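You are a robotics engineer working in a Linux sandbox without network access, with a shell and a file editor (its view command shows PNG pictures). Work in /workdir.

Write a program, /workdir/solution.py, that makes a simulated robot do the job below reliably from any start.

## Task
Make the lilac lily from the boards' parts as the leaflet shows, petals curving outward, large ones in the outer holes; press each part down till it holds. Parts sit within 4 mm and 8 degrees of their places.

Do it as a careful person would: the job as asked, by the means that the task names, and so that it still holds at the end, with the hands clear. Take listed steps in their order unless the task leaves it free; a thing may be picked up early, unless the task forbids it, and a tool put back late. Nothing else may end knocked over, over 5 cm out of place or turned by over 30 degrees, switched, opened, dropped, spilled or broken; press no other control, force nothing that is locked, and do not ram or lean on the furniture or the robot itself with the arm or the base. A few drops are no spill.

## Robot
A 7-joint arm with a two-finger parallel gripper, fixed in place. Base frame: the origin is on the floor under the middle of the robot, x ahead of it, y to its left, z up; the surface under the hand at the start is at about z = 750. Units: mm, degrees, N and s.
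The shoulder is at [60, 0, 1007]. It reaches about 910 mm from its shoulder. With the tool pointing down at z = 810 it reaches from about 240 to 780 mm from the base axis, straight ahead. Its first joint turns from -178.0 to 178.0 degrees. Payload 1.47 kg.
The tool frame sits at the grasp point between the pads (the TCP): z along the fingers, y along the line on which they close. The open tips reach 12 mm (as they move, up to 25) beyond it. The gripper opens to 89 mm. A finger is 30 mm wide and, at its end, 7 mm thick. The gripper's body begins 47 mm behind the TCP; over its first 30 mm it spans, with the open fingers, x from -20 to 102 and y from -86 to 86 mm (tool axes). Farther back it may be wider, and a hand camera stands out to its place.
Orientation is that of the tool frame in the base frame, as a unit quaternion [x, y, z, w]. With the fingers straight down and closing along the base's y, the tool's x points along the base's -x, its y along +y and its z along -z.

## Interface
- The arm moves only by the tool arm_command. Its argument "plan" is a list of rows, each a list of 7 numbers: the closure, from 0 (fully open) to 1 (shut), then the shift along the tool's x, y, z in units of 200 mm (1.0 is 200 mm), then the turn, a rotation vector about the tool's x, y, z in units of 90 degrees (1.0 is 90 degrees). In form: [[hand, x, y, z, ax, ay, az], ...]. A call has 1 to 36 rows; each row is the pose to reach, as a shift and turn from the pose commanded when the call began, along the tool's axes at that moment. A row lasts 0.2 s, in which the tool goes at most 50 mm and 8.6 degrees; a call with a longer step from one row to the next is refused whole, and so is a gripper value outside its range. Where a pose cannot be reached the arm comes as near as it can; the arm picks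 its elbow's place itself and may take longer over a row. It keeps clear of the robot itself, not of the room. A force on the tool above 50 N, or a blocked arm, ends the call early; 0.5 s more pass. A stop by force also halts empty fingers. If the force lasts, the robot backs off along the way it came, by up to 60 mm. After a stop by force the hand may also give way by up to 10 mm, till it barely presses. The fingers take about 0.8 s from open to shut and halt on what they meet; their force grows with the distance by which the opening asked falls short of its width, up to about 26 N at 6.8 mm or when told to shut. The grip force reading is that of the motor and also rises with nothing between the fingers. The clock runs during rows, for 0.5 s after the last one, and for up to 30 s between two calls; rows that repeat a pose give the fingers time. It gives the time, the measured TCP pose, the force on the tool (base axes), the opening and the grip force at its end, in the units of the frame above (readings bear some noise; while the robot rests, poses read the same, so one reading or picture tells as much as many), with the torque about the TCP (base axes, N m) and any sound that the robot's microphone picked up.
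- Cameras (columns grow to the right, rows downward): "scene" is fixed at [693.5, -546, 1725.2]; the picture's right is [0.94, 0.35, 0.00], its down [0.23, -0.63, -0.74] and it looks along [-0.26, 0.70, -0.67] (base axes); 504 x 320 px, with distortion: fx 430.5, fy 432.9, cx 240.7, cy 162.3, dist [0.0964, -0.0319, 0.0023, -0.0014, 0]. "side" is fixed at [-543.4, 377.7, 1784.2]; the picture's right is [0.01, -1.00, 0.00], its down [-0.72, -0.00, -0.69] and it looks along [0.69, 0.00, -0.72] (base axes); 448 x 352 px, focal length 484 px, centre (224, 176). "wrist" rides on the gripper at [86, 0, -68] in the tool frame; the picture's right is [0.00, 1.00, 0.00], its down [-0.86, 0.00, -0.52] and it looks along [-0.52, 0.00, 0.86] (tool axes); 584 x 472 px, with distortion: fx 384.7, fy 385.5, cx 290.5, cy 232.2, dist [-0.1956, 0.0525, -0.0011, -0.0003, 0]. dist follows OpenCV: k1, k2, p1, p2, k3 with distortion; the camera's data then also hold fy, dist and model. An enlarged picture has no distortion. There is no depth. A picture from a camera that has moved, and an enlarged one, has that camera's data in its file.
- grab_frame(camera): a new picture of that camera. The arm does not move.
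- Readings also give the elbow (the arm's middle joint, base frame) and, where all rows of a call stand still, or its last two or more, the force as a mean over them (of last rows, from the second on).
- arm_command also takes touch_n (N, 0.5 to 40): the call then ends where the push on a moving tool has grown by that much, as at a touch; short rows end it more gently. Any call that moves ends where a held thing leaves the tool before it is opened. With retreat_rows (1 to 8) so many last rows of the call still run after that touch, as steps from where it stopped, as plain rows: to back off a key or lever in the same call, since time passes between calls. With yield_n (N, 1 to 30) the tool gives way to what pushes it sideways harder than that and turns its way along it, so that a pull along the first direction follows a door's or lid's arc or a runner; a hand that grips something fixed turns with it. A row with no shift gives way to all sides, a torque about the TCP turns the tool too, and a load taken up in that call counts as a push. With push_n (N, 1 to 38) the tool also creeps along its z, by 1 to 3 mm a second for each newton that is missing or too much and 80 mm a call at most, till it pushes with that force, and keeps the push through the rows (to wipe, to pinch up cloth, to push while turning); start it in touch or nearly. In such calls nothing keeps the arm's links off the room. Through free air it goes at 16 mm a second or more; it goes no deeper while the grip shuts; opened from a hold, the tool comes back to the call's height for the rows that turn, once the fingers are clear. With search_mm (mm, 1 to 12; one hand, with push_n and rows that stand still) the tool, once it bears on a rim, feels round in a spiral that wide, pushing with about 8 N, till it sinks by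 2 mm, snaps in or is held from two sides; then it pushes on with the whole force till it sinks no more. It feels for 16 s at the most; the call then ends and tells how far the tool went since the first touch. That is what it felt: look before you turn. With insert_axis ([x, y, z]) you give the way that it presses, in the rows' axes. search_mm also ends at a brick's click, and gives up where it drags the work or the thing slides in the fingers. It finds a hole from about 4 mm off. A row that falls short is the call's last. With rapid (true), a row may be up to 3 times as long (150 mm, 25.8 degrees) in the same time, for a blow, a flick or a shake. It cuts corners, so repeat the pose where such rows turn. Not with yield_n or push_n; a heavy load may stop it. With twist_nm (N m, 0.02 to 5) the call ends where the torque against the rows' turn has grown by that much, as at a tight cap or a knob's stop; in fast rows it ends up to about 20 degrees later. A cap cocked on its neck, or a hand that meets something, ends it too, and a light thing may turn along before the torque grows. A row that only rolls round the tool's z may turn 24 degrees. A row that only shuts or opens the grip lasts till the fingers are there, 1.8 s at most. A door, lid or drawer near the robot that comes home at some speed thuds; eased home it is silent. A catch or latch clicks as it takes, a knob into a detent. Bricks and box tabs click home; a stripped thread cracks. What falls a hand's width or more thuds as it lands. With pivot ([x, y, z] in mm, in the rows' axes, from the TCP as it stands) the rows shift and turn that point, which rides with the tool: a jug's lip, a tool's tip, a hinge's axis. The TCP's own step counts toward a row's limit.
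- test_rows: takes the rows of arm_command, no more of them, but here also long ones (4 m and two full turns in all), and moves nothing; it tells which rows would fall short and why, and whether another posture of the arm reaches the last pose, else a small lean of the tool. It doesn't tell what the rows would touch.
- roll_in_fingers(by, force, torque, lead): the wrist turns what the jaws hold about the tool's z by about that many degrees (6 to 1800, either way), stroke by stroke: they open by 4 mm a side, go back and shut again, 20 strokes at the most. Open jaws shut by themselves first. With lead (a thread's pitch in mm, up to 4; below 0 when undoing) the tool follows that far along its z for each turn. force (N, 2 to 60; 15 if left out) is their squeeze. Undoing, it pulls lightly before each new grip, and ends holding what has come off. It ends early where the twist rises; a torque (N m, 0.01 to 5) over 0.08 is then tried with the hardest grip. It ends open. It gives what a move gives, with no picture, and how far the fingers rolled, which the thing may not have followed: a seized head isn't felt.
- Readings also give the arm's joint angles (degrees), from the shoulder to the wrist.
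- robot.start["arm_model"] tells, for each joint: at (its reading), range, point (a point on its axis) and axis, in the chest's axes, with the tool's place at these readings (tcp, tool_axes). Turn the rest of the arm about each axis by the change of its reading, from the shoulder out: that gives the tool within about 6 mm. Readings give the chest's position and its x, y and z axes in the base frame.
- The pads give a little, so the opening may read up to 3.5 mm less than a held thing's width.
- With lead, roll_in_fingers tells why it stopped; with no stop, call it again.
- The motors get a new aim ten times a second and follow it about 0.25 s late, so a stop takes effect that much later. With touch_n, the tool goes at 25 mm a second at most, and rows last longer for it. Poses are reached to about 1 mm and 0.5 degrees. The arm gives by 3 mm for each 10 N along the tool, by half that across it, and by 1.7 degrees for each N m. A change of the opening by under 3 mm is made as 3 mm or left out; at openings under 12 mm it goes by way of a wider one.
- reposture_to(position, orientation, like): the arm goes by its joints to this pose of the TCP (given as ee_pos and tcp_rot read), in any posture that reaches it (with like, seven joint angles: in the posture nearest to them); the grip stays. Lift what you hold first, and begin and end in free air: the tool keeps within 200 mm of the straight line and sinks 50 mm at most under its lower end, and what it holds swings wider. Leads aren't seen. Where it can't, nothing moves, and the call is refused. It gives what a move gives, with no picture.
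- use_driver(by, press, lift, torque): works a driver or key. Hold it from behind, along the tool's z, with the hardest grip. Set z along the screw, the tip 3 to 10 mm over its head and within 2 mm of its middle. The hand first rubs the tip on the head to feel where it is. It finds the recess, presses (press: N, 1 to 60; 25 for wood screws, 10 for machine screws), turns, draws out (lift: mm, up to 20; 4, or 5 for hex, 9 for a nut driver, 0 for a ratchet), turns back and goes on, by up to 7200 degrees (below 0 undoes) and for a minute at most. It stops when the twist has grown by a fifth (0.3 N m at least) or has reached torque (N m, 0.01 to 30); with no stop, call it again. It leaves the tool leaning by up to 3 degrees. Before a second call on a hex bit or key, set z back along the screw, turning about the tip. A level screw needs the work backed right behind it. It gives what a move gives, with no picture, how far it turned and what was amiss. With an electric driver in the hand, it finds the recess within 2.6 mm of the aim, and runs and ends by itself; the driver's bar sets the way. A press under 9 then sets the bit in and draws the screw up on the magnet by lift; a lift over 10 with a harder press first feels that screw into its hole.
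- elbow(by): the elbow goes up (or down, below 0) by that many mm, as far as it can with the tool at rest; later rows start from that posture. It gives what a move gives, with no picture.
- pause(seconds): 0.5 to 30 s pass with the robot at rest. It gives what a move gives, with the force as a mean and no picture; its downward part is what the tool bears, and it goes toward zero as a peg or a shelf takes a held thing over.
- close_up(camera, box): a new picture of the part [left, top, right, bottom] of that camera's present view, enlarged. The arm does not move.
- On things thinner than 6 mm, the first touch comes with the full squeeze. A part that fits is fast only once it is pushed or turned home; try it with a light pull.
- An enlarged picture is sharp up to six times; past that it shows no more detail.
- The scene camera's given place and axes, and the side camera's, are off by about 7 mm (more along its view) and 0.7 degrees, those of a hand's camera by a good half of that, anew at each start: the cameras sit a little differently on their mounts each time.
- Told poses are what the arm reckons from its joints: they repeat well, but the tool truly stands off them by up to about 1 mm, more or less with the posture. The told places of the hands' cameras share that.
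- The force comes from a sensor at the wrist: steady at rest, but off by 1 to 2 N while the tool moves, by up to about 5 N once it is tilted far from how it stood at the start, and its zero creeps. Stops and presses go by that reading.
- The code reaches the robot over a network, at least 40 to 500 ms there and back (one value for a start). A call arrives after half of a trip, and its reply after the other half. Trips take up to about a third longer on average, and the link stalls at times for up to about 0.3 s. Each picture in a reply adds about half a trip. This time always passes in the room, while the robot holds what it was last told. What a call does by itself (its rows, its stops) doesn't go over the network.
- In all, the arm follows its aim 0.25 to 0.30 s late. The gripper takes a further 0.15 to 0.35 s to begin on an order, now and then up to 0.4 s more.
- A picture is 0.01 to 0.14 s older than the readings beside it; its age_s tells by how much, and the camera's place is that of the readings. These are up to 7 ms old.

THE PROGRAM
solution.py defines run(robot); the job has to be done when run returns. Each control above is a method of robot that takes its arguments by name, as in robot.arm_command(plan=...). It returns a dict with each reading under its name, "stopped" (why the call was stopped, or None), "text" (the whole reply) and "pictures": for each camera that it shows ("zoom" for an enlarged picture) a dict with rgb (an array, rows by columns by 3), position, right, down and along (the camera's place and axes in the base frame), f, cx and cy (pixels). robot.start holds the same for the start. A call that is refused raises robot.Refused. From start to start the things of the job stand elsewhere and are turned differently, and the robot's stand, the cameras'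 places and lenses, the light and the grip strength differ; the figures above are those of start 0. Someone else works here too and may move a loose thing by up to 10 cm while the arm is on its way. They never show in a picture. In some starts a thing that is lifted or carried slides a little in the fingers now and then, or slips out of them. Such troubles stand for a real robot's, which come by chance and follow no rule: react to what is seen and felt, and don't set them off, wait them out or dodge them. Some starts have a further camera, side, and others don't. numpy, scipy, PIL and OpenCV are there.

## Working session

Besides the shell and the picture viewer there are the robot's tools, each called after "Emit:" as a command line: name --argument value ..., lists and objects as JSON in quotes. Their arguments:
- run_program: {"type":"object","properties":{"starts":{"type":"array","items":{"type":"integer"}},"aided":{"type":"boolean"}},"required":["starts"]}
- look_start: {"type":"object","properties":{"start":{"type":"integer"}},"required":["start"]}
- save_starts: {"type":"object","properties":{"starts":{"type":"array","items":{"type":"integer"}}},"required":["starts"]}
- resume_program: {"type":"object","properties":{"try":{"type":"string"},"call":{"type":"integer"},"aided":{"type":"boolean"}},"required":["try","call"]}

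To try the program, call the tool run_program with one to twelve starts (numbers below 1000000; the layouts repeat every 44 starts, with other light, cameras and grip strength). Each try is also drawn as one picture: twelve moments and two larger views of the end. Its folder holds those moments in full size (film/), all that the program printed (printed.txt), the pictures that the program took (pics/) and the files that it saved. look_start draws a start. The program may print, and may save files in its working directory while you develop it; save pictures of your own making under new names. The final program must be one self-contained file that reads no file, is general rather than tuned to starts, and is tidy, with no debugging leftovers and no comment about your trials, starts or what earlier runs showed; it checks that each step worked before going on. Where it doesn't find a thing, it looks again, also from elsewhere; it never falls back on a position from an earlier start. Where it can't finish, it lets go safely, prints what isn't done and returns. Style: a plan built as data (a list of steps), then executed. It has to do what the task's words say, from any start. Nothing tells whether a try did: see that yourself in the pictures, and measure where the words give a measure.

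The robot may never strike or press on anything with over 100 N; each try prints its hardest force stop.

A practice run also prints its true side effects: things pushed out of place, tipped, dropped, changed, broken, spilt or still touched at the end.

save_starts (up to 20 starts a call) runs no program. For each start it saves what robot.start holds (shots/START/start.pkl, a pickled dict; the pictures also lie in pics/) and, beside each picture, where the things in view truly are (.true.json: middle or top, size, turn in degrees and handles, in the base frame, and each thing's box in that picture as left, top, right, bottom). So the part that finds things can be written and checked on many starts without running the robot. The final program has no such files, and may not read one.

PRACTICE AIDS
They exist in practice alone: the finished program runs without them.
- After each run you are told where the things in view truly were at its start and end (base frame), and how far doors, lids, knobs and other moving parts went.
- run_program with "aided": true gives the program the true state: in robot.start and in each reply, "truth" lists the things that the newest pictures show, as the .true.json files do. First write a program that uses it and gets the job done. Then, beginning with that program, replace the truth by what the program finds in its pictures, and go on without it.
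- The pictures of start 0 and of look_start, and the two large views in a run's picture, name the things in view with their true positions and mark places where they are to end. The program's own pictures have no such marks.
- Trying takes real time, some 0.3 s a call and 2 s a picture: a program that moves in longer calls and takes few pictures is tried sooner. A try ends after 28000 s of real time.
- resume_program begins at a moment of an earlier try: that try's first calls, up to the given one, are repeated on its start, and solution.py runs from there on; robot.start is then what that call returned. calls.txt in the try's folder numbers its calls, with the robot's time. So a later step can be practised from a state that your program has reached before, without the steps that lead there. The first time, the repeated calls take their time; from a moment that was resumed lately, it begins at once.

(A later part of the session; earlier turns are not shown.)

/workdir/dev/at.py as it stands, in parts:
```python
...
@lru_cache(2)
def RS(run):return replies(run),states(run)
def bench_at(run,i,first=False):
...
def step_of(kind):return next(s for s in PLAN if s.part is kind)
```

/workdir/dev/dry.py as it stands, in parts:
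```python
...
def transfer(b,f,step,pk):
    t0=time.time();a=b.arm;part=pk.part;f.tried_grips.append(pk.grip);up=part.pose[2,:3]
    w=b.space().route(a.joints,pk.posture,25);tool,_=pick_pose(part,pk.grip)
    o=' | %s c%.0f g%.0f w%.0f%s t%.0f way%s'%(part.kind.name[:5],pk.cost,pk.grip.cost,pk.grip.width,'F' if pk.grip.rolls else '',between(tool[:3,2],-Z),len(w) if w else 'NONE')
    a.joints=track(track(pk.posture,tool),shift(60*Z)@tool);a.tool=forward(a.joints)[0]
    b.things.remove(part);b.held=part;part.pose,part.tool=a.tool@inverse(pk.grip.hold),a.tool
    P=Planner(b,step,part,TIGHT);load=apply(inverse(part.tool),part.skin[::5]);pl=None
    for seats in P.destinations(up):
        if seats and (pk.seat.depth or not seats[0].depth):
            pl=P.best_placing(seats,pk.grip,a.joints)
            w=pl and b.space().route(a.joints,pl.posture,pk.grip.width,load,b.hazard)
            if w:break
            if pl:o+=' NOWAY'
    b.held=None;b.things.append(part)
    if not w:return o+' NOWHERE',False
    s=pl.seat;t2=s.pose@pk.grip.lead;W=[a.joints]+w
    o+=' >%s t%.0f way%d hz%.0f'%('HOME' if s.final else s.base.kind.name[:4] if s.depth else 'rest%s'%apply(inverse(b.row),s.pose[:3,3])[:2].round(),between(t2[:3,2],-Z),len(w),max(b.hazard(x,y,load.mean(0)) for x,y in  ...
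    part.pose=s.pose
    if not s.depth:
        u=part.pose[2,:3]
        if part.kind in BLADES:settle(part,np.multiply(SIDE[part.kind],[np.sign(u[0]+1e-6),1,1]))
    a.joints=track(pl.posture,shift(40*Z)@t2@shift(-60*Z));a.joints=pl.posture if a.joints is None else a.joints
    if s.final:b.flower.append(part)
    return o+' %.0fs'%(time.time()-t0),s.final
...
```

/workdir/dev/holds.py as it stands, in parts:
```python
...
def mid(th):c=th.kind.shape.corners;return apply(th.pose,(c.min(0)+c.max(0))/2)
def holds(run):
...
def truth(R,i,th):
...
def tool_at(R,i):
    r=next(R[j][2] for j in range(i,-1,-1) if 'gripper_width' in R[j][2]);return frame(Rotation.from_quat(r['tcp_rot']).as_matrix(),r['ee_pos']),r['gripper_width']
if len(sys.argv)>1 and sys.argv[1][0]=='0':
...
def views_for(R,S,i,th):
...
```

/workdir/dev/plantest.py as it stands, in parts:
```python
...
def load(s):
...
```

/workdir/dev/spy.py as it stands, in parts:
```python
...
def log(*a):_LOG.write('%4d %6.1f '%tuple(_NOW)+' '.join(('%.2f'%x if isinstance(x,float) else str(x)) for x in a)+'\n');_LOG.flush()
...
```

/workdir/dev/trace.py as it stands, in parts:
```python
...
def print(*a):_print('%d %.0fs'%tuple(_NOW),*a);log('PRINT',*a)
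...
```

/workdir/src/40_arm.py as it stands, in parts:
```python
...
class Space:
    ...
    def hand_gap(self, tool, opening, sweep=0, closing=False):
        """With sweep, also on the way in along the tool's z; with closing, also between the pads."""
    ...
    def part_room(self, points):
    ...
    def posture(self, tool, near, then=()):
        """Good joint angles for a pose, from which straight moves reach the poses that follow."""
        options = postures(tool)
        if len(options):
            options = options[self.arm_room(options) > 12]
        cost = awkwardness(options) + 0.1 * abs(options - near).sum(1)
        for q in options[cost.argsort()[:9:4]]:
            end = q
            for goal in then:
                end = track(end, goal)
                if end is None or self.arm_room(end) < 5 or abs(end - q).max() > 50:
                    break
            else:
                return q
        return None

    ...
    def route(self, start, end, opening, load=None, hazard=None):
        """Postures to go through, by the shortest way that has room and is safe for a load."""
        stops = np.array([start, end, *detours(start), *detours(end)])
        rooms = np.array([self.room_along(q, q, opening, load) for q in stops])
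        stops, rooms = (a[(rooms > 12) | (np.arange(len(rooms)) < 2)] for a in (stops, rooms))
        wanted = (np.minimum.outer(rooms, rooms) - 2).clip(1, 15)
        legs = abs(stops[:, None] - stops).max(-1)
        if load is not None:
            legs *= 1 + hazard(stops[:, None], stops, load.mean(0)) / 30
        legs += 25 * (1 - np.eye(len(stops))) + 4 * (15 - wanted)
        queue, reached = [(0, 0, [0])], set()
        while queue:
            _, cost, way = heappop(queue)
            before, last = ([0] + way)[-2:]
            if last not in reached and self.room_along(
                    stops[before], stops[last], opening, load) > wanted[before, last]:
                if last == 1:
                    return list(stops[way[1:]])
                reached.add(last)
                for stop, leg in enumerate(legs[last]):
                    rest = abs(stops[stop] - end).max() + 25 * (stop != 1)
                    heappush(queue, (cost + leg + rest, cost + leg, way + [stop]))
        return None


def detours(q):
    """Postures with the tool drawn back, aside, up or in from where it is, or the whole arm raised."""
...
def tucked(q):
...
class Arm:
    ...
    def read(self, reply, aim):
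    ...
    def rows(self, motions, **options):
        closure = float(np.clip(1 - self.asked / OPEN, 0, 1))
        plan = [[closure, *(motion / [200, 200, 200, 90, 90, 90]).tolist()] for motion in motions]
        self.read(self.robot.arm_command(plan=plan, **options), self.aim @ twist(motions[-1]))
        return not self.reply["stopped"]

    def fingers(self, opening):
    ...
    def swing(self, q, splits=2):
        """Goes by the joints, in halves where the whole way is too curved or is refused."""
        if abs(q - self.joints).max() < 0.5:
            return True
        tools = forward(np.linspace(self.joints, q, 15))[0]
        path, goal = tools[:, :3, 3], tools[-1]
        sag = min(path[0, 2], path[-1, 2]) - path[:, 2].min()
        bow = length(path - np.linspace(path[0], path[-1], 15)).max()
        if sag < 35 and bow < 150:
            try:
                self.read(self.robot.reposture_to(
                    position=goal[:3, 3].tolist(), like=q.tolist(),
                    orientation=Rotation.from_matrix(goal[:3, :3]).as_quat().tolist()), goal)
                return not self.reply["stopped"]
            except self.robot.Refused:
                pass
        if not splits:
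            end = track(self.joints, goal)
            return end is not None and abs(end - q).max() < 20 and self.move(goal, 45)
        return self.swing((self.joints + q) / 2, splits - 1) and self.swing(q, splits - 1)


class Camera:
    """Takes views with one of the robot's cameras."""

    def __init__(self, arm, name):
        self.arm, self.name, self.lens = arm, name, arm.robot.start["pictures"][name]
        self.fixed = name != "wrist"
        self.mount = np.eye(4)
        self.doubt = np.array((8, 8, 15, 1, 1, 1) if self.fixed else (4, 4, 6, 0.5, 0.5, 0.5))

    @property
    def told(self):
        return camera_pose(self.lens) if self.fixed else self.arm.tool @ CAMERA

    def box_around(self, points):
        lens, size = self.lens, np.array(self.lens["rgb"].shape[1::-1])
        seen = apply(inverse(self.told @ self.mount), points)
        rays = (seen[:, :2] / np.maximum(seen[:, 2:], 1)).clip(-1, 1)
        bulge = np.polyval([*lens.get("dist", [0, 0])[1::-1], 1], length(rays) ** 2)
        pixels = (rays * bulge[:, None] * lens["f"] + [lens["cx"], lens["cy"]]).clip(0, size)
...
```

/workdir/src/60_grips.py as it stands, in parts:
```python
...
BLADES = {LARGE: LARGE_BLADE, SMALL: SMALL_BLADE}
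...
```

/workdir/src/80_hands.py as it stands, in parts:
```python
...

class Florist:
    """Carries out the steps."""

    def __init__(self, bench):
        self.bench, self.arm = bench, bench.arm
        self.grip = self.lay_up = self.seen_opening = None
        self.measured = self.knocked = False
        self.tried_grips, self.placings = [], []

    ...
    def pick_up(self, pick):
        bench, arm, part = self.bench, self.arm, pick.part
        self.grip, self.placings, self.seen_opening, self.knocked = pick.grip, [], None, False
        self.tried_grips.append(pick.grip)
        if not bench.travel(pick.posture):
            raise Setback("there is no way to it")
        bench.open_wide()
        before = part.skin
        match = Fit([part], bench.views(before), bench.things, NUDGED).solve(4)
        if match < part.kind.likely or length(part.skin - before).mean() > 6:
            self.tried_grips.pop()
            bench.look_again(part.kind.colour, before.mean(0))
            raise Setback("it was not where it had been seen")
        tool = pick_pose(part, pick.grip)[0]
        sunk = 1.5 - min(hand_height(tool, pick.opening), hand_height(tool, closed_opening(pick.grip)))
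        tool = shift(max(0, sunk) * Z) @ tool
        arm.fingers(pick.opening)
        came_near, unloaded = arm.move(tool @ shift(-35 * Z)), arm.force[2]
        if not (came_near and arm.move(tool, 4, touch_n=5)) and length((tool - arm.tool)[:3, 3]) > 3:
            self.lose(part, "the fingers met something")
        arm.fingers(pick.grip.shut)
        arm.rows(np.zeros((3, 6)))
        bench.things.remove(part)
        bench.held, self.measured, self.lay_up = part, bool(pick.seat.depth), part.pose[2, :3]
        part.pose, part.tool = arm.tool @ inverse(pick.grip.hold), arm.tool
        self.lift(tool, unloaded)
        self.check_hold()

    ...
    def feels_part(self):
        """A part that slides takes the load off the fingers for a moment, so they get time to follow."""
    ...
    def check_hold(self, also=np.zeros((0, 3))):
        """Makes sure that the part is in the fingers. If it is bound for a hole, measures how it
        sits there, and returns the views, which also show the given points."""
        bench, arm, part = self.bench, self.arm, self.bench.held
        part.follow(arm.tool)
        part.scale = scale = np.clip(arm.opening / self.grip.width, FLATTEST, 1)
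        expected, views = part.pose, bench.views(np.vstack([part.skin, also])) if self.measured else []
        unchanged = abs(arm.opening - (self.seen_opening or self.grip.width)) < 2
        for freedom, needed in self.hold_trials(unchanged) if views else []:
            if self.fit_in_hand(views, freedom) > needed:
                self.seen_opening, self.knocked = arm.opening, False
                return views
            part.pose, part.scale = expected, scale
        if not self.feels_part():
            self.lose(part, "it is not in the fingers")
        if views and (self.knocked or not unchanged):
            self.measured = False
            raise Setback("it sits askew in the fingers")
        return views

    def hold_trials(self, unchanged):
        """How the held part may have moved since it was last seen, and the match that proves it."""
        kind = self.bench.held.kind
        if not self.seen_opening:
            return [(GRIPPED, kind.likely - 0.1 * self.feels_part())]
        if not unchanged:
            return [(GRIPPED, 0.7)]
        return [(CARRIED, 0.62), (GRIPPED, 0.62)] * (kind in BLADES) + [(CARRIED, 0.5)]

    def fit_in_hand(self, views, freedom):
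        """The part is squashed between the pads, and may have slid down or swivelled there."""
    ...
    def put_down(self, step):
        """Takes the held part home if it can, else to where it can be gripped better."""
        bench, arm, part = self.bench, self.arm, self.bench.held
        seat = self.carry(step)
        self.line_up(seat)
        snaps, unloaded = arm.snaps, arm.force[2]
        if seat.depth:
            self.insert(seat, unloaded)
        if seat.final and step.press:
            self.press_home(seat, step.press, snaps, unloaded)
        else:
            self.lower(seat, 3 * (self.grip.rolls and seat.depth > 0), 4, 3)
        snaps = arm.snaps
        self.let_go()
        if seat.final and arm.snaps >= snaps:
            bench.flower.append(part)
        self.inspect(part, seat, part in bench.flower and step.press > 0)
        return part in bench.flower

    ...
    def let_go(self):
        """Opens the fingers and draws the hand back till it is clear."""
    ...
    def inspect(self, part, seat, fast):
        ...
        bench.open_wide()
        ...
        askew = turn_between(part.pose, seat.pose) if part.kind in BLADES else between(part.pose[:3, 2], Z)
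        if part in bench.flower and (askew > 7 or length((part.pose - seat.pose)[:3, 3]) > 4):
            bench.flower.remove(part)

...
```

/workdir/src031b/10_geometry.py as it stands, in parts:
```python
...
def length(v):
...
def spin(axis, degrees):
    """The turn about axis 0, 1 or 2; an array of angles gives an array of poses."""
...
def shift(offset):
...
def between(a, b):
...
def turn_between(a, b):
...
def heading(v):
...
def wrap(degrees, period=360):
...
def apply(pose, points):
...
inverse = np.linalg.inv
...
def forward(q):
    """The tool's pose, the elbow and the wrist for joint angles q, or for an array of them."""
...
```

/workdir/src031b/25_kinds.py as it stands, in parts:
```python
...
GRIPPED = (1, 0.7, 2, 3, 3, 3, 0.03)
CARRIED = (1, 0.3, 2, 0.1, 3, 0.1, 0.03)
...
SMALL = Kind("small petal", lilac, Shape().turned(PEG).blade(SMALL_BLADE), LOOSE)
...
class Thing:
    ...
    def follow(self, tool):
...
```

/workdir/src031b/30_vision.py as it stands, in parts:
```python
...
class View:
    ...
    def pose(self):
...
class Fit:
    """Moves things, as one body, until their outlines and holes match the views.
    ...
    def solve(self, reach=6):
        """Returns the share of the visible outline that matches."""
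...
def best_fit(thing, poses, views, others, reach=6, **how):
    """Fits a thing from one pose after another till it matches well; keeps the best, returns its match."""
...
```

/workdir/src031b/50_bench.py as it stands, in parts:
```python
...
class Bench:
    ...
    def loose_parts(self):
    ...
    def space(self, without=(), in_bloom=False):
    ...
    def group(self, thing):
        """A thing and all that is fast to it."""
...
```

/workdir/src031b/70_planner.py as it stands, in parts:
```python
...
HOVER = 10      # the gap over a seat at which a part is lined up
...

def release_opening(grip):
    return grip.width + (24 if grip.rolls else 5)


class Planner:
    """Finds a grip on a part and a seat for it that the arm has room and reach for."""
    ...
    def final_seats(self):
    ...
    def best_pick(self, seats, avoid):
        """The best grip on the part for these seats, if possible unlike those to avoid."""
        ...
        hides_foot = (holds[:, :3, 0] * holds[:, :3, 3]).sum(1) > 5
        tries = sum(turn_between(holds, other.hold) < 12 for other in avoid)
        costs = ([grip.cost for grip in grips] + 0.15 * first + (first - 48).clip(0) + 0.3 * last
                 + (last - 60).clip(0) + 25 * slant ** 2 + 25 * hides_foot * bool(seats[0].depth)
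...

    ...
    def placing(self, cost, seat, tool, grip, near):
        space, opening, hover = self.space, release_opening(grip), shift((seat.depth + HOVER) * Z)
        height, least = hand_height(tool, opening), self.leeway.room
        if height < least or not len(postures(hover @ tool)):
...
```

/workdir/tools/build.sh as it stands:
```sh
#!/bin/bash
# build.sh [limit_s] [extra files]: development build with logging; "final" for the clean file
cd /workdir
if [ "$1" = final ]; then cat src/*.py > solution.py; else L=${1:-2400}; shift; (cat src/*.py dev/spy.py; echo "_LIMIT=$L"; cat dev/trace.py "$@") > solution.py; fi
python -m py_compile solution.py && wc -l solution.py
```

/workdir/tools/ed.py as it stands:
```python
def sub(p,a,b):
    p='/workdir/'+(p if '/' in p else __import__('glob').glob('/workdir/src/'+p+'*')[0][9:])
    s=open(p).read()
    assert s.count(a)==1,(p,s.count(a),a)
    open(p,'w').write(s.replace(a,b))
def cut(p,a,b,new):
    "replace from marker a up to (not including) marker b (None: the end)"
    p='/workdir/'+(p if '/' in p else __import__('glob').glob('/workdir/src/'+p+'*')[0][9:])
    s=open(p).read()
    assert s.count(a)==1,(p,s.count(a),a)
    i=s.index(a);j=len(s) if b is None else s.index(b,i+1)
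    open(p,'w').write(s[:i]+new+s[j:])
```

```bash
cd /workdir; cat > /tmp/t9.py <<'E'
import sys;runs=sys.argv[1:];sys.argv=['x']
exec(open('/workdir/dev/holds.py').read())
import pickle
out=[]
for run in runs:
    R,S=RS(run)
    for h in holds(run):
        h=h[:3]
        if len(h)<3 or any(R[i][0]!='close_up' for i in h):continue
        b=bench_at(run,h[0]);th=b.held
        if th is None or th.kind not in BLADES:continue
        H0,s0=inverse(th.tool)@th.pose,th.scale;VV=[]
        for i in h[1:]:
            th.follow(tool_at(R,i)[0]);VV.append((i,views_for(R,S,i,th),truth(R,i,th),bench_at(run,i).things))
        if any(v[2] is None for v in VV):continue
        rec={}
        for name,fr in (('none',None),('car',CARRIED),('mid',(1,.4,2,1,3,1,.03)),('grip',GRIPPED)):
            th.pose,th.scale=th.tool@H0,s0;rec[name]=[]
            for i,V,t,others in VV:
                tool=tool_at(R,i)[0];th.follow(tool)
                pads=tool@shift(12*Z)@spin(1,np.degrees(np.arctan2(-tool[2,0],-tool[2,2])))
                m=Fit([th],V,others,fr,pads).solve(8) if fr else 0
                rec[name].append((m,length(mid(th)-t['centre']),between(th.pose[:3,2],Z)-t['tilt'],wrap(heading(th.pose[:3,0])-t['yaw'])))
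        out.append((run,h,th.kind.name,tool_at(R,h[0])[1],rec))
pickle.dump(out,open('/tmp/t9_%s.pkl'%runs[0],'wb'))
E
(OMP_NUM_THREADS=1 python /tmp/t9.py 031_start1 031_start2 031_start3 031_start5 031_start9 030_start29 & OMP_NUM_THREADS=1 python /tmp/t9.py 031_start11 031_start12 031_start52 030_start16 030_start4; wait)
cat > /tmp/t10.py <<'E'
import pickle,glob,numpy as np
np.set_printoptions(precision=2,suppress=True)
O=sum((pickle.load(open(f,'rb')) for f in glob.glob('/tmp/t9_*.pkl')),[])
for lab,sel in (('face',lambda o:o[3]<9),('edgeS',lambda o:9<o[3]<15),('edgeL',lambda o:o[3]>15)):
  for n in ('none','car','mid','grip'):
    A=abs(np.array([o[4][n] for o in O if sel(o)]))
    print(lab,n,len(A),'mean',A.mean(0).ravel(),'max',A.max(0)[:,1:].ravel().round(1),'minmatch',np.sort(A[:,0,0])[:3],np.sort(A[:,1,0])[:3])
E
python /tmp/t10.py
```

```text
face none 69 mean [0.   1.5  1.14 1.56 0.   1.48 0.95 1.52] max [5.5 6.3 4.5 4.1 4.9 4.4] minmatch [0. 0. 0.] [0. 0. 0.]
face car 69 mean [0.75 1.25 1.11 1.5  0.65 1.28 1.   1.49] max [2.8 6.1 4.6 3.2 5.1 6.6] minmatch [0.46 0.51 0.55] [0.39 0.4  0.4 ]
face mid 69 mean [0.76 1.24 0.98 1.28 0.66 1.22 0.99 1.31] max [2.8 5.8 4.6 3.3 4.6 6.3] minmatch [0.49 0.58 0.61] [0.4  0.43 0.46]
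face grip 69 mean [0.77 1.26 1.01 1.15 0.66 1.21 1.09 1.55] max [2.7 3.9 5.7 3.4 3.9 5.1] minmatch [0.49 0.61 0.62] [0.41 0.42 0.47]
edgeS none 36 mean [0.   1.37 0.65 1.18 0.   1.32 0.53 1.19] max [3.1 2.6 8.3 3.2 2.5 8.3] minmatch [0. 0. 0.] [0. 0. 0.]
edgeS car 36 mean [0.78 1.38 0.75 1.18 0.77 1.44 0.74 1.19] max [3.2 3.1 8.2 4.2 3.4 8.3] minmatch [0.58 0.6  0.62] [0.47 0.56 0.58]
edgeS mid 36 mean [0.79 1.35 0.74 1.16 0.78 1.45 0.69 1.12] max [3.4 2.8 8.1 3.2 2.4 7.8] minmatch [0.61 0.61 0.61] [0.47 0.59 0.64]
edgeS grip 36 mean [0.8  1.33 0.75 1.12 0.78 1.41 0.72 1.21] max [3.4 2.5 5.7 3.1 2.4 4. ] minmatch [0.59 0.61 0.62] [0.44 0.6  0.64]
edgeL none 36 mean [0.   1.26 0.8  0.97 0.   1.23 0.73 1.04] max [4.3 7.3 5.2 3.7 7.6 5.1] minmatch [0. 0. 0.] [0. 0. 0.]
edgeL car 36 mean [0.77 1.2  0.64 0.96 0.72 1.23 0.75 1.02] max [5.1 3.9 5.  4.3 5.4 5. ] minmatch [0.55 0.61 0.63] [0.56 0.56 0.59]
edgeL mid 36 mean [0.79 1.15 0.56 0.92 0.73 1.2  0.55 0.98] max [3.6 4.4 5.3 2.5 4.6 5.2] minmatch [0.55 0.63 0.66] [0.55 0.62 0.63]
edgeL grip 36 mean [0.79 1.09 0.44 0.92 0.73 1.16 0.58 0.87] max [2.5 1.3 4.7 2.6 2.  3.2] minmatch [0.55 0.65 0.68] [0.54 0.62 0.64]
```

```bash
cd /workdir; PYTHONPATH=tools python - <<'E'
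from ed import *
cut('80','''        for freedom, needed in self.hold_trials''','''                self.seen_opening, self.knocked''','''        trials = ([([(0, 0)], 0.5)] * unchanged + [(SLIPS, 0.65)] if self.seen_opening
                  else [(SLIPS, part.kind.likely - 0.1 * self.feels_part())])
        for slips, needed in trials if views else []:
            if self.fit_in_hand(views, slips) > needed:
''')
cut('80','''    def hold_trials(''','''    @property
    def hold(''','''    def fit_in_hand(self, views, slips):
        """The part is squashed between the pads, and may have slid down or swivelled there."""
        bench, arm, part = self.bench, self.arm, self.bench.held
        downhill = np.degrees(np.arctan2(-arm.tool[2, 0], -arm.tool[2, 2]))
        pads = arm.tool @ shift(12 * Z) @ spin(1, downhill)
        poses = [pads @ shift(slide * Z) @ spin(1, swivel) @ inverse(pads) @ part.pose
                 for swivel, slide in slips]
        freedom = CARRIED if self.seen_opening and part.kind not in BLADES else GRIPPED
        return best_fit(part, poses, views, bench.things, 8, pads=pads, freedom=freedom)

''')
sub('80','''class Florist:''','''SLIPS = list(product((0, 20, -20, 45, -45), (0, 12)))   # swivels and slides in the fingers to look for


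class Florist:''')
E
grep -h "< inspect True" runs/03[01]*/log.txt | python -c "
import sys,re,numpy as np
A=np.array([re.search(r'\[(.*?)\] up \[(.*?)\]',l).group(1).split()+re.search(r'up \[(.*?)\]',l).group(1).split() for l in sys.stdin],float)
print(len(A))"; python - <<'E'
import re,glob,numpy as np
v=[]
for f in glob.glob('/workdir/runs/03[01]*/log.txt'):
    L=open(f).read().split('\n')
    for a,b in zip(L,L[1:]):
        if '< inspect True' in a and 'petal None' in b:
            x=np.array(re.search(r'\[(.*?)\] up',a)[1].split(),float);v.append((np.linalg.norm(x[:3]),np.linalg.norm(x[3:])))
v=np.array(v);print(len(v),np.sort(v[:,0])[-8:].round(1),np.sort(v[:,1])[-10:].round(1))
E
```

```text
184
68 [1.9 2.  2.  2.  2.6 2.8 3.  3.1] [2.5 2.5 2.6 2.8 2.8 2.9 3.2 3.6 4.6 4.8]
```

```bash
cd /workdir; PYTHONPATH=tools python - <<'E'
from ed import *
sub('80','askew > 7','askew > 6')
sub('70','''        tries = sum(turn_between(holds, other.hold) < 12 for other in avoid)
''','''        tries = sum(turn_between(holds, other.hold @ spin(2, flip)) < 12
                    for other in avoid for flip in (0, 180))
''')
sub('70','''def release_opening(grip):
    return grip.width + (24 if grip.rolls else 5)
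''','''def release_opening(grip, snug=False):
    """Between the petals of the flower, the fingers only ease off."""
    return grip.width + (24 if grip.rolls else -1 if snug else 5)
''')
sub('70','''        space, opening, hover = self.space, release_opening(grip), shift((seat.depth + HOVER) * Z)
''','''        space, hover = self.space, shift((seat.depth + HOVER) * Z)
        opening = release_opening(grip, seat.final and self.part.kind is SMALL)
''')
E
cat > /tmp/t11.py <<'E'
import sys;sys.argv=['x','031_start*'];__name__='y'
exec(open('/workdir/tools/gs.py').read());ROWS=rows
sys.argv=['x'];exec(open('/workdir/dev/holds.py').read())
for r in ROWS:
    if r[0]=='small' and r[3][2]>90 and r[1]>26:
        run,i=r[8].split(':');run='0'+run.replace('_','_start');i=int(i)
        b=bench_at(run,i);p=max((p for p in b.loose_parts() if p.kind is SMALL),key=lambda p:p.pose[2,2]);P=Planner(b,step_of(SMALL),p);k=P.best_pick(P.final_seats(),[])
        print(r[8],r[7],'g',r[2],r[4].round(),r[5].round(),'->','c%.0f g%.0f'%(k.cost,k.grip.cost),k.grip.hold[:3,3].round(),(100*k.grip.hold[:3,2]).round(),'room %.1f'%P.space.hand_gap(k.seat.pose@k.grip.lead,26.1,70))
E
OMP_NUM_THREADS=1 python /tmp/t11.py | sed 's/\.\s\+/ /g; s/  */ /g'
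```

```text
31_1:403 ok g 23 [ 0 13 92.] [ 0 26 -97.] -> c64 g16 [ 0 14 89.] [ 0 26 -97.] room 2.3
31_1:502 ok g 23 [ 0 13 92.] [ 0 26 -97.] -> c58 g24 [-0 12 91.] [ 0 0 -100.] room 1.9
31_1:615 ok g 18 [-0 3 88.] [ 0 50 -87.] -> c62 g21 [-0 7 90.] [ 0 26 -97.] room 3.7
31_11:366 ok g 16 [ 0 10 91.] [ 0 50 -87.] -> c58 g10 [-0 -0 83.] [ 0 50 -87.] room 1.8
31_11:443 TRANSIT g 23 [ 0 13 92.] [ 0 26 -97.] -> c56 g24 [-0 12 91.] [ 0 0 -100.] room 2.2
31_11:518 ok g 18 [-0 3 88.] [ 0 50 -87.] -> c55 g24 [-0 12 91.] [ 0 0 -100.] room 2.2
31_11:624 ok g 23 [ 0 13 92.] [ 0 26 -97.] -> c55 g21 [-0 7 90.] [ 0 26 -97.] room 3.7
31_12:464 TRANSIT g 16 [ 0 10 91.] [ 0 50 -87.] -> c48 g10 [-0 -0 83.] [ 0 50 -87.] room 2.4
31_12:635 ok g 32 [-0 12 94.] [ 0 0 -100.] -> c67 g34 [ 0 17 93.] [ -0 -26 -97.] room 3.4
31_12:843 ok g 21 [-0 7 90.] [ 0 26 -97.] -> c52 g22 [ 0 16 90.] [ 0 0 -100.] room 1.9
31_12:969 ok g 21 [-0 7 90.] [ 0 26 -97.] -> c50 g16 [ 0 14 89.] [ 0 26 -97.] room 2.4
31_2:502 ok g 16 [ 0 10 91.] [ 0 50 -87.] -> c56 g14 [-0 8 87.] [ 0 26 -97.] room 1.8
31_2:609 fell g 18 [-0 3 88.] [ 0 50 -87.] -> c54 g10 [-0 5 86.] [ 0 50 -87.] room 2.5
31_2:659 ok g 32 [-0 12 94.] [ 0 0 -100.] -> c45 g10 [-0 5 86.] [ 0 50 -87.] room 2.6
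31_2:743 TRANSIT g 23 [ 0 13 92.] [ 0 26 -97.] -> c57 g17 [-0 12 88.] [ 0 0 -100.] room 1.5
31_2:836 TRANSIT g 32 [-0 12 94.] [ 0 0 -100.] -> c56 g17 [-0 12 88.] [ 0 0 -100.] room 1.5
31_2:937 ok g 30 [-0 16 93.] [ 0 0 -100.] -> c55 g17 [-0 12 88.] [ 0 0 -100.] room 1.5
31_3:387 ok g 16 [ 0 10 91.] [ 0 50 -87.] -> c50 g16 [ 0 14 89.] [ 0 26 -97.] room 2.1
31_3:505 ok g 21 [-0 7 90.] [ 0 26 -97.] -> c52 g16 [ 0 14 89.] [ 0 26 -97.] room 2.5
31_3:600 ok g 32 [-0 12 94.] [ 0 0 -100.] -> c50 g24 [-0 12 91.] [ 0 0 -100.] room 2.8
31_5:359 ok g 21 [-0 7 90.] [ 0 26 -97.] -> c52 g16 [ 0 14 89.] [ 0 26 -97.] room 2.7
31_5:615 ok g 23 [ 0 13 92.] [ 0 26 -97.] -> c53 g16 [ 0 14 89.] [ 0 26 -97.] room 2.6
31_5:768 ok g 32 [-0 12 94.] [ 0 0 -100.] -> c53 g24 [-0 12 91.] [ 0 0 -100.] room 2.7
31_52:656 ok g 10 [-0 5 86.] [ 0 50 -87.] -> c50 g16 [ 0 14 89.] [ 0 26 -97.] room 2.6
31_52:740 hole g 23 [ 0 13 92.] [ 0 26 -97.] -> c49 g16 [ 0 14 89.] [ 0 26 -97.] room 2.6
31_52:917 ok g 32 [-0 12 94.] [ 0 0 -100.] -> c49 g24 [-0 12 91.] [ 0 0 -100.] room 3.1
31_9:341 ok g 25 [-0 2 90.] [ 0 26 -97.] -> c48 g17 [-0 3 87.] [ 0 26 -97.] room 2.9
31_9:424 ok g 16 [ 0 10 91.] [ 0 50 -87.] -> c53 g16 [ 0 14 89.] [ 0 26 -97.] room 2.3
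31_9:545 TRANSIT g 32 [-0 12 94.] [ 0 0 -100.] -> c63 g24 [-0 12 91.] [ 0 0 -100.] room 2.6
31_9:614 TRANSIT g 21 [-0 7 90.] [ 0 26 -97.] -> c58 g24 [-0 12 91.] [ 0 0 -100.] room 2.6
31_9:683 hole g 23 [ 0 8 94.] [ 0 50 -87.] -> c62 g24 [-0 12 91.] [ 0 0 -100.] room 2.6
31_9:741 ok g 21 [-0 7 90.] [ 0 26 -97.] -> c54 g24 [-0 12 91.] [ 0 0 -100.] room 2.6
```

```bash
cd /workdir; cat > tools/loss.py <<'E'
"loss.py GLOB: the swings during which parts were lost, with the room along them"
import sys;__name__='y'
exec(open('/workdir/tools/gs.py').read());ROWS=rows
sys.argv=['x'];exec(open('/workdir/dev/holds.py').read())
for r in ROWS:
    if r[7]=='TRANSIT':
        run,i=r[8].split(':');run='0'+run.replace('_','_start');i=int(i);R,S=RS(run)
        h=next(h for h in holds(run) if h[0]>i)[0];b=bench_at(run,h);sp=b.space();load=apply(inverse(b.held.tool),b.held.skin);q=b.arm.joints;o=[]
        for j in range(h+1,h+9):
            n,k,a=R[j]
            if n=='arm_command':break
            if n=='reposture_to':
                q2=np.array(a['joint angles']);T=forward(np.linspace(q,q2,40))[0];t0=next(R[m][2]['time_s'] for m in range(j-1,0,-1) if 'time_s' in R[m][2])
                o.append('%d room %.0f dq%.0f dt%.1f w%.1f%s'%(j,min(sp.part_room(apply(t,load)) for t in T),abs(q2-q).max(),a['time_s']-t0,a['gripper_width'],' '+str(a.get('heard'))[:12] if a.get('heard') else ''));q=q2
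        print(r[8],r[0],'w%.1f'%b.arm.opening,' | '.join(o))
E
OMP_NUM_THREADS=1 python tools/loss.py '03[01]_start*'
```

```text
30_29:155 large w17.3 172 room 40 dq30 dt2.4 w17.3 | 173 room 30 dq9 dt1.8 w17.3
30_29:769 small w12.8 787 room 40 dq38 dt2.8 w0.0 thud
31_11:443 small w12.7 461 room 40 dq32 dt2.8 w10.4 | 462 room 16 dq12 dt1.8 w5.2
31_12:464 small w12.8 482 room 40 dq9 dt2.9 w12.8 | 483 room 40 dq19 dt1.3 w7.7 | 484 room 19 dq10 dt1.0 w5.3
31_12:678 small w3.3 693 room 40 dq27 dt3.9 w0.0 thud
31_2:359 large w17.0 377 room 40 dq9 dt2.2 w17.0 | 378 room 40 dq41 dt1.9 w0.0
31_2:743 small w12.9 764 room 40 dq16 dt3.2 w12.9 | 765 room 40 dq82 dt2.7 w0.0 thud
31_2:836 small w12.9 856 room 40 dq67 dt3.7 w0.0 thud
31_5:513 small w4.5 530 room 35 dq67 dt5.9 w4.5 | 531 room 30 dq44 dt2.1 w0.0
31_5:668 small w2.6 683 room 33 dq139 dt4.9 w0.0
31_9:545 small w12.8 563 room 36 dq118 dt7.2 w0.0 thud
31_9:614 small w13.2 632 room 40 dq24 dt3.2 w0.0 thud
```

```bash
cd /workdir; PYTHONPATH=tools python - <<'E'
from ed import *
sub('70','''def release_opening(grip, snug=False):
    """Between the petals of the flower, the fingers only ease off."""
    return grip.width + (24 if grip.rolls else -1 if snug else 5)
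''','''def release_opening(kind, grip, at_home):
    """Between the large petals, the fingers only ease off a small one."""
    return grip.width + (24 if grip.rolls else -1 if at_home and kind is SMALL else 5)
''')
sub('70','release_opening(grip, seat.final and self.part.kind is SMALL)','release_opening(self.part.kind, grip, seat.final)')
E
grep -n "release_opening\|let_go\|Grip(" src/* dev/*.py
```

```text
src/60_grips.py:29:        grips.append(Grip(hold, lead, width, shut * width, rolls, serves,
src/70_planner.py:52:def release_opening(kind, grip, at_home):
src/70_planner.py:190:        opening = release_opening(self.part.kind, grip, seat.final)
src/80_hands.py:156:        self.let_go()
src/80_hands.py:174:        self.let_go()
src/80_hands.py:277:    def let_go(self):
src/80_hands.py:284:        arm.fingers(max(arm.asked, release_opening(self.grip)))
src/80_hands.py:331:            self.let_go()
```

```bash
cd /workdir; PYTHONPATH=tools python - <<'E'
from ed import *
sub('80','''        snaps = arm.snaps
        self.let_go()
''','''        snaps = arm.snaps
        self.let_go(seat.final)
''')
sub('80','def let_go(self):','def let_go(self, at_home=False):')
sub('80','''        arm.fingers(max(arm.asked, release_opening(self.grip)))
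''','''            arm.fingers(release_opening(part.kind, self.grip, at_home))
''')
E
python tools/lg.py 031_start52 220 240 | grep -v -E "swing|find_again" | cut -c1-150;  python tools/lg.py 031_start52 268 297 | grep -v -E "swing|find_again" | cut -c1-150; python tools/lg.py 031_start3 547 558 | cut -c1-150
```

```text
223 > line_up stem board [-85 35 19] final=False up [0 0 100] yaw 40
226 in_hand 0.68 sc 0.48 large err[1.4 -1.7 -0.5] tilt 19/21 yaw 6/6
226 < check_hold [-1.1 0.2 1.1 -2 5.7 1.1]
226 fit confirm 0.93 [0.5 -0.4 -0.4 0 0 -0] stem board err[0.2 -2 -0.5] tilt 0/0 yaw -34/-33
231 in_hand 0.66 sc 0.48 large err[1.2 -0.7 -0.7] tilt 20/21 yaw 7/6
231 fit confirm 0.58 [0.2 0.3 -0.3 0 0 0.2] stem board err[0.4 -1.7 -0.8] tilt 0/0 yaw -33/-33
231 < insert [0.8 0.3 7.9]
232 r2 {touch_n: 4} [521.7 265.1 832.8] F [0.1 -0.5 3] w 5.20 26.90
238 fit confirm 0.65 [-0.3 -1.5 -0.1 0 0 0.2] stem board err[0.1 -0.2 -0.9] tilt 0/0 yaw -33/-33
268 ! refused reposture_to it found no way there; nothing moved [99.8 17.3 -3.3 129 -116.4 44.1 -78] from [76.9 16.3 6.6 113.8 -49.2 30.1 76.9]
270 > line_up board [-75 15 9.5] final=False up [0 0 100] yaw 120
273 in_hand 0.62 sc 0.47 large err[1.5 1.3 -0.7] tilt 20/19 yaw 76/72
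273 fit confirm 0.84 [-0.1 -0.7 0 0 0 -0.4] board err[0.5 -0.4 -0.4] tilt 0/0 yaw -45/-45
275 r10 {touch_n: 3} [101.6 571.4 838.7] F [-0.4 0.1 0.5] w 6.00 26.90 TOUCH
275 < lower False h 16.8
276 r6 {push_n: 6.3} [102.1 572.3 835.9] F [0.9 0.3 3.3] w 6.00 27.00
279 in_hand 0.58 sc 0.48 large err[2.7 0.6 -0.7] tilt 20/19 yaw 76/70
279 in_hand 0.58 sc 0.48 large err[3 1 -0.8] tilt 21/19 yaw 74/70
279 in_hand 0.58 sc 0.48 large err[2.7 0.6 -0.7] tilt 20/19 yaw 76/70
279 fit confirm 0.87 [-0.1 -0.1 -0.1 0 0 -0] board err[0.4 -0.5 -0.5] tilt 0/0 yaw -45/-45
280 PRINT large: it did not find the hole
283 > line_up board [-75 15 9.5] final=False up [0 0 100] yaw 120
286 in_hand 0.64 sc 0.47 large err[2.1 1.9 -0.5] tilt 20/18 yaw 75/70
286 fit confirm 0.82 [0.2 -2.6 -0.1 0 0 1] board err[0.5 0 -0.6] tilt 0/0 yaw -44/-44
288 r10 {touch_n: 3} [100.7 568.2 838.4] F [-0.3 0.3 1.4] w 6.00 27.10 TOUCH
288 < lower False h 16.2
289 r6 {push_n: 6.0} [101.3 568.6 836.8] F [-0.1 -0.6 5.2] w 6.00 26.90
290 r1 [101.4 568.7 836.8] F [0.9 1.4 2.7] w 6.00 26.80
291 r6 {push_n: 6.0, search_mm: 4} [101.8 569.8 827.3] F [-0.6 0.9 1.2] w 6.00 27.10 stopped in row 6: it sank and bears again, or is held from t
294 in_hand 0.56 sc 0.48 large err[2.7 2.3 -0.8] tilt 22/20 yaw 77/71
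294 in_hand 0.53 sc 0.48 large err[3 2.1 -0.9] tilt 22/20 yaw 74/71
294 in_hand 0.56 sc 0.48 large err[2.7 2.3 -0.8] tilt 22/20 yaw 77/71
294 fit confirm 0.80 [-0.2 -2.7 -0.1 0 0 0.8] board err[1.3 0.4 -0.7] tilt 0/0 yaw -44/-44
295 PRINT large: it did not find the hole
547 fit confirm 0.82 [0.1 0 0 0 0 -0.1] small err[-1 0.7 1.2] tilt 0/0 yaw -135/-136
547 fit inspect 0.73 small err[-0.8 0.5 0.5] tilt 1/0 yaw -136/-136
547 < inspect True [-0.2 -0.5 0.8 -0.9 -0.2 -0.2] up [0.4 -1.5 100]
547 < carry_out ======== small None cpu 10.9
547 < choose_pick small@[182 419 752] cost 84/11 up [-78 -53 31] hold [-15 4.5 53] z [81 -11 -56] w 9.7 open 29 tilt 20
555 r9 {touch_n: 5} [175.8 471.8 786.5] F [-0.4 0.1 1.1] w 28.90 0.10 TOUCH
557 > look_again (array([172.9, 474.8, 770]), 300)
```

```bash
cd /workdir
tools/build.sh 2400; (OMP_NUM_THREADS=1 timeout 500 python dev/replay.py 031_start11 2>&1 | tail -5; tail -3 runs/rep_11/log.txt | cut -c1-150) & OMP_NUM_THREADS=1 timeout 550 python dev/dry.py 13 23 2>&1 | cut -c1-250; wait
```

```text
2115 solution.py
 311  324.9   . swing [ 84.8  11.    1.5 100.1 -31.   73.1 103.5] dq 168 dt 2.8 off 162 
 312  328.1   . swing [ 75.2   4.3   2.8 124.  -85.7  47.5  22.8] dq 162 dt 3.2 off 81 
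 312  328.1 > line_up petal board [ 0.  15.   9.5] final=False up [  0.   0. 100.] yaw 120
== 13 holder at 622
clear d220  | large c35 g26 w6 t0 way1 >rest[-535.   46.] t15 way2 hz0 0s
clear d144  | small c49 g0 w10F t12 way2 >rest[-173.  192.] t34 way1 hz0 0s
 | small c72 g10 w12F t36 wayNONE >peta t56 way3 hz0 1s+2s | small c49 g16 w27 t15 way2 >HOME t15 way2 hz0 1s+1s
 | small c70 g58 w12 t0 way2 >rest[-313.  171.] t5 way2 hz31 0s+2s | small c63 g6 w12F t32 way1 >peta t55 way2 hz0 1s+1s | small c56 g24 w27 t0 way1 >HOME t0 way2 hz0 0s+1s
== 23 holder at 451
clear d180  | large c42 g28 w8 t0 way1 >rest[-518.   76.] t5 way2 hz2 0s
clear d227  | small c53 g6 w12F t27 way2 >rest[-287.  163.] t27 way2 hz66 0s
 | leaf  c105 g59 w9 t38 way1 >rest[330. 140.] t28 way1 hz0 0s+2s | leaf  c16 g0 w14 t0 way1 >HOME t0 way1 hz0 0s+1s
 | large c31 g3 w12F t2 way1 >rest[-438.  110.] t13 way1 hz0 0s+8s | large c84 g0 w13F t31 way2 >peta t59 way1 hz4 0s+2s | large c18 g0 w37 t0 way2 >HOME t0 way1 hz3 0s+0s
 | large c63 g0 w12F t29 way1 >rest[-408.   90.] t42 way1 hz65 0s+3s | large c72 g0 w13F t31 way1 >peta t59 way1 hz5 0s+1s | large c22 g0 w37 t0 way2 >HOME t0 way1 hz7 0s+0s
```

```bash
cd /workdir; sed -i "s|    w=b.space().route(a.joints,pk.posture,25);tool,_=pick_pose(part,pk.grip)|&\n    if not w:sp=b.space();print('NOWAY',a.joints.round(),pk.posture.round(),[(round(sp.room_along(q,q,25,None)),bool(sp.route(q,tucked(q),25))) for q in (a.joints,pk.posture)])|" dev/dry.py; OMP_NUM_THREADS=1 timeout 550 python dev/dry.py 13 2>&1 | grep NOWAY | cut -c1-250
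```

```text
NOWAY [39. 13. -3. 80.  1. 86. 38.] [ -19.   35.   69.  133. -104.   23.   80.] [(20, True), (20, True)]
```

```bash
cd /workdir; PYTHONPATH=tools python - <<'E'
from ed import *
sub('40','''        stops = np.array([start, end, *detours(start), *detours(end)])
''','''        anchors = np.unique(np.round([start, end, tucked(start), tucked(end)], 1), axis=0)
        stops = np.vstack([start, end, *map(detours, anchors)])
''')
E
time OMP_NUM_THREADS=1 timeout 550 python dev/dry.py 13 2>&1 | cut -c1-250; tools/build.sh 2400
```

```text
== 13 holder at 622
clear d220  | large c35 g26 w6 t0 way1 >rest[-535.   46.] t15 way2 hz0 0s
clear d144  | small c49 g0 w10F t12 way2 >rest[-173.  192.] t34 way1 hz0 0s
 | small c70 g58 w12 t0 way2 >rest[-313.  171.] t5 way2 hz30 0s+2s | small c63 g6 w12F t32 way1 >peta t55 way2 hz0 1s+1s | small c56 g24 w27 t0 way1 >HOME t0 way2 hz0 0s+1s
2116 solution.py
real	0m31.573s
user	0m31.079s
sys	0m0.472s
```

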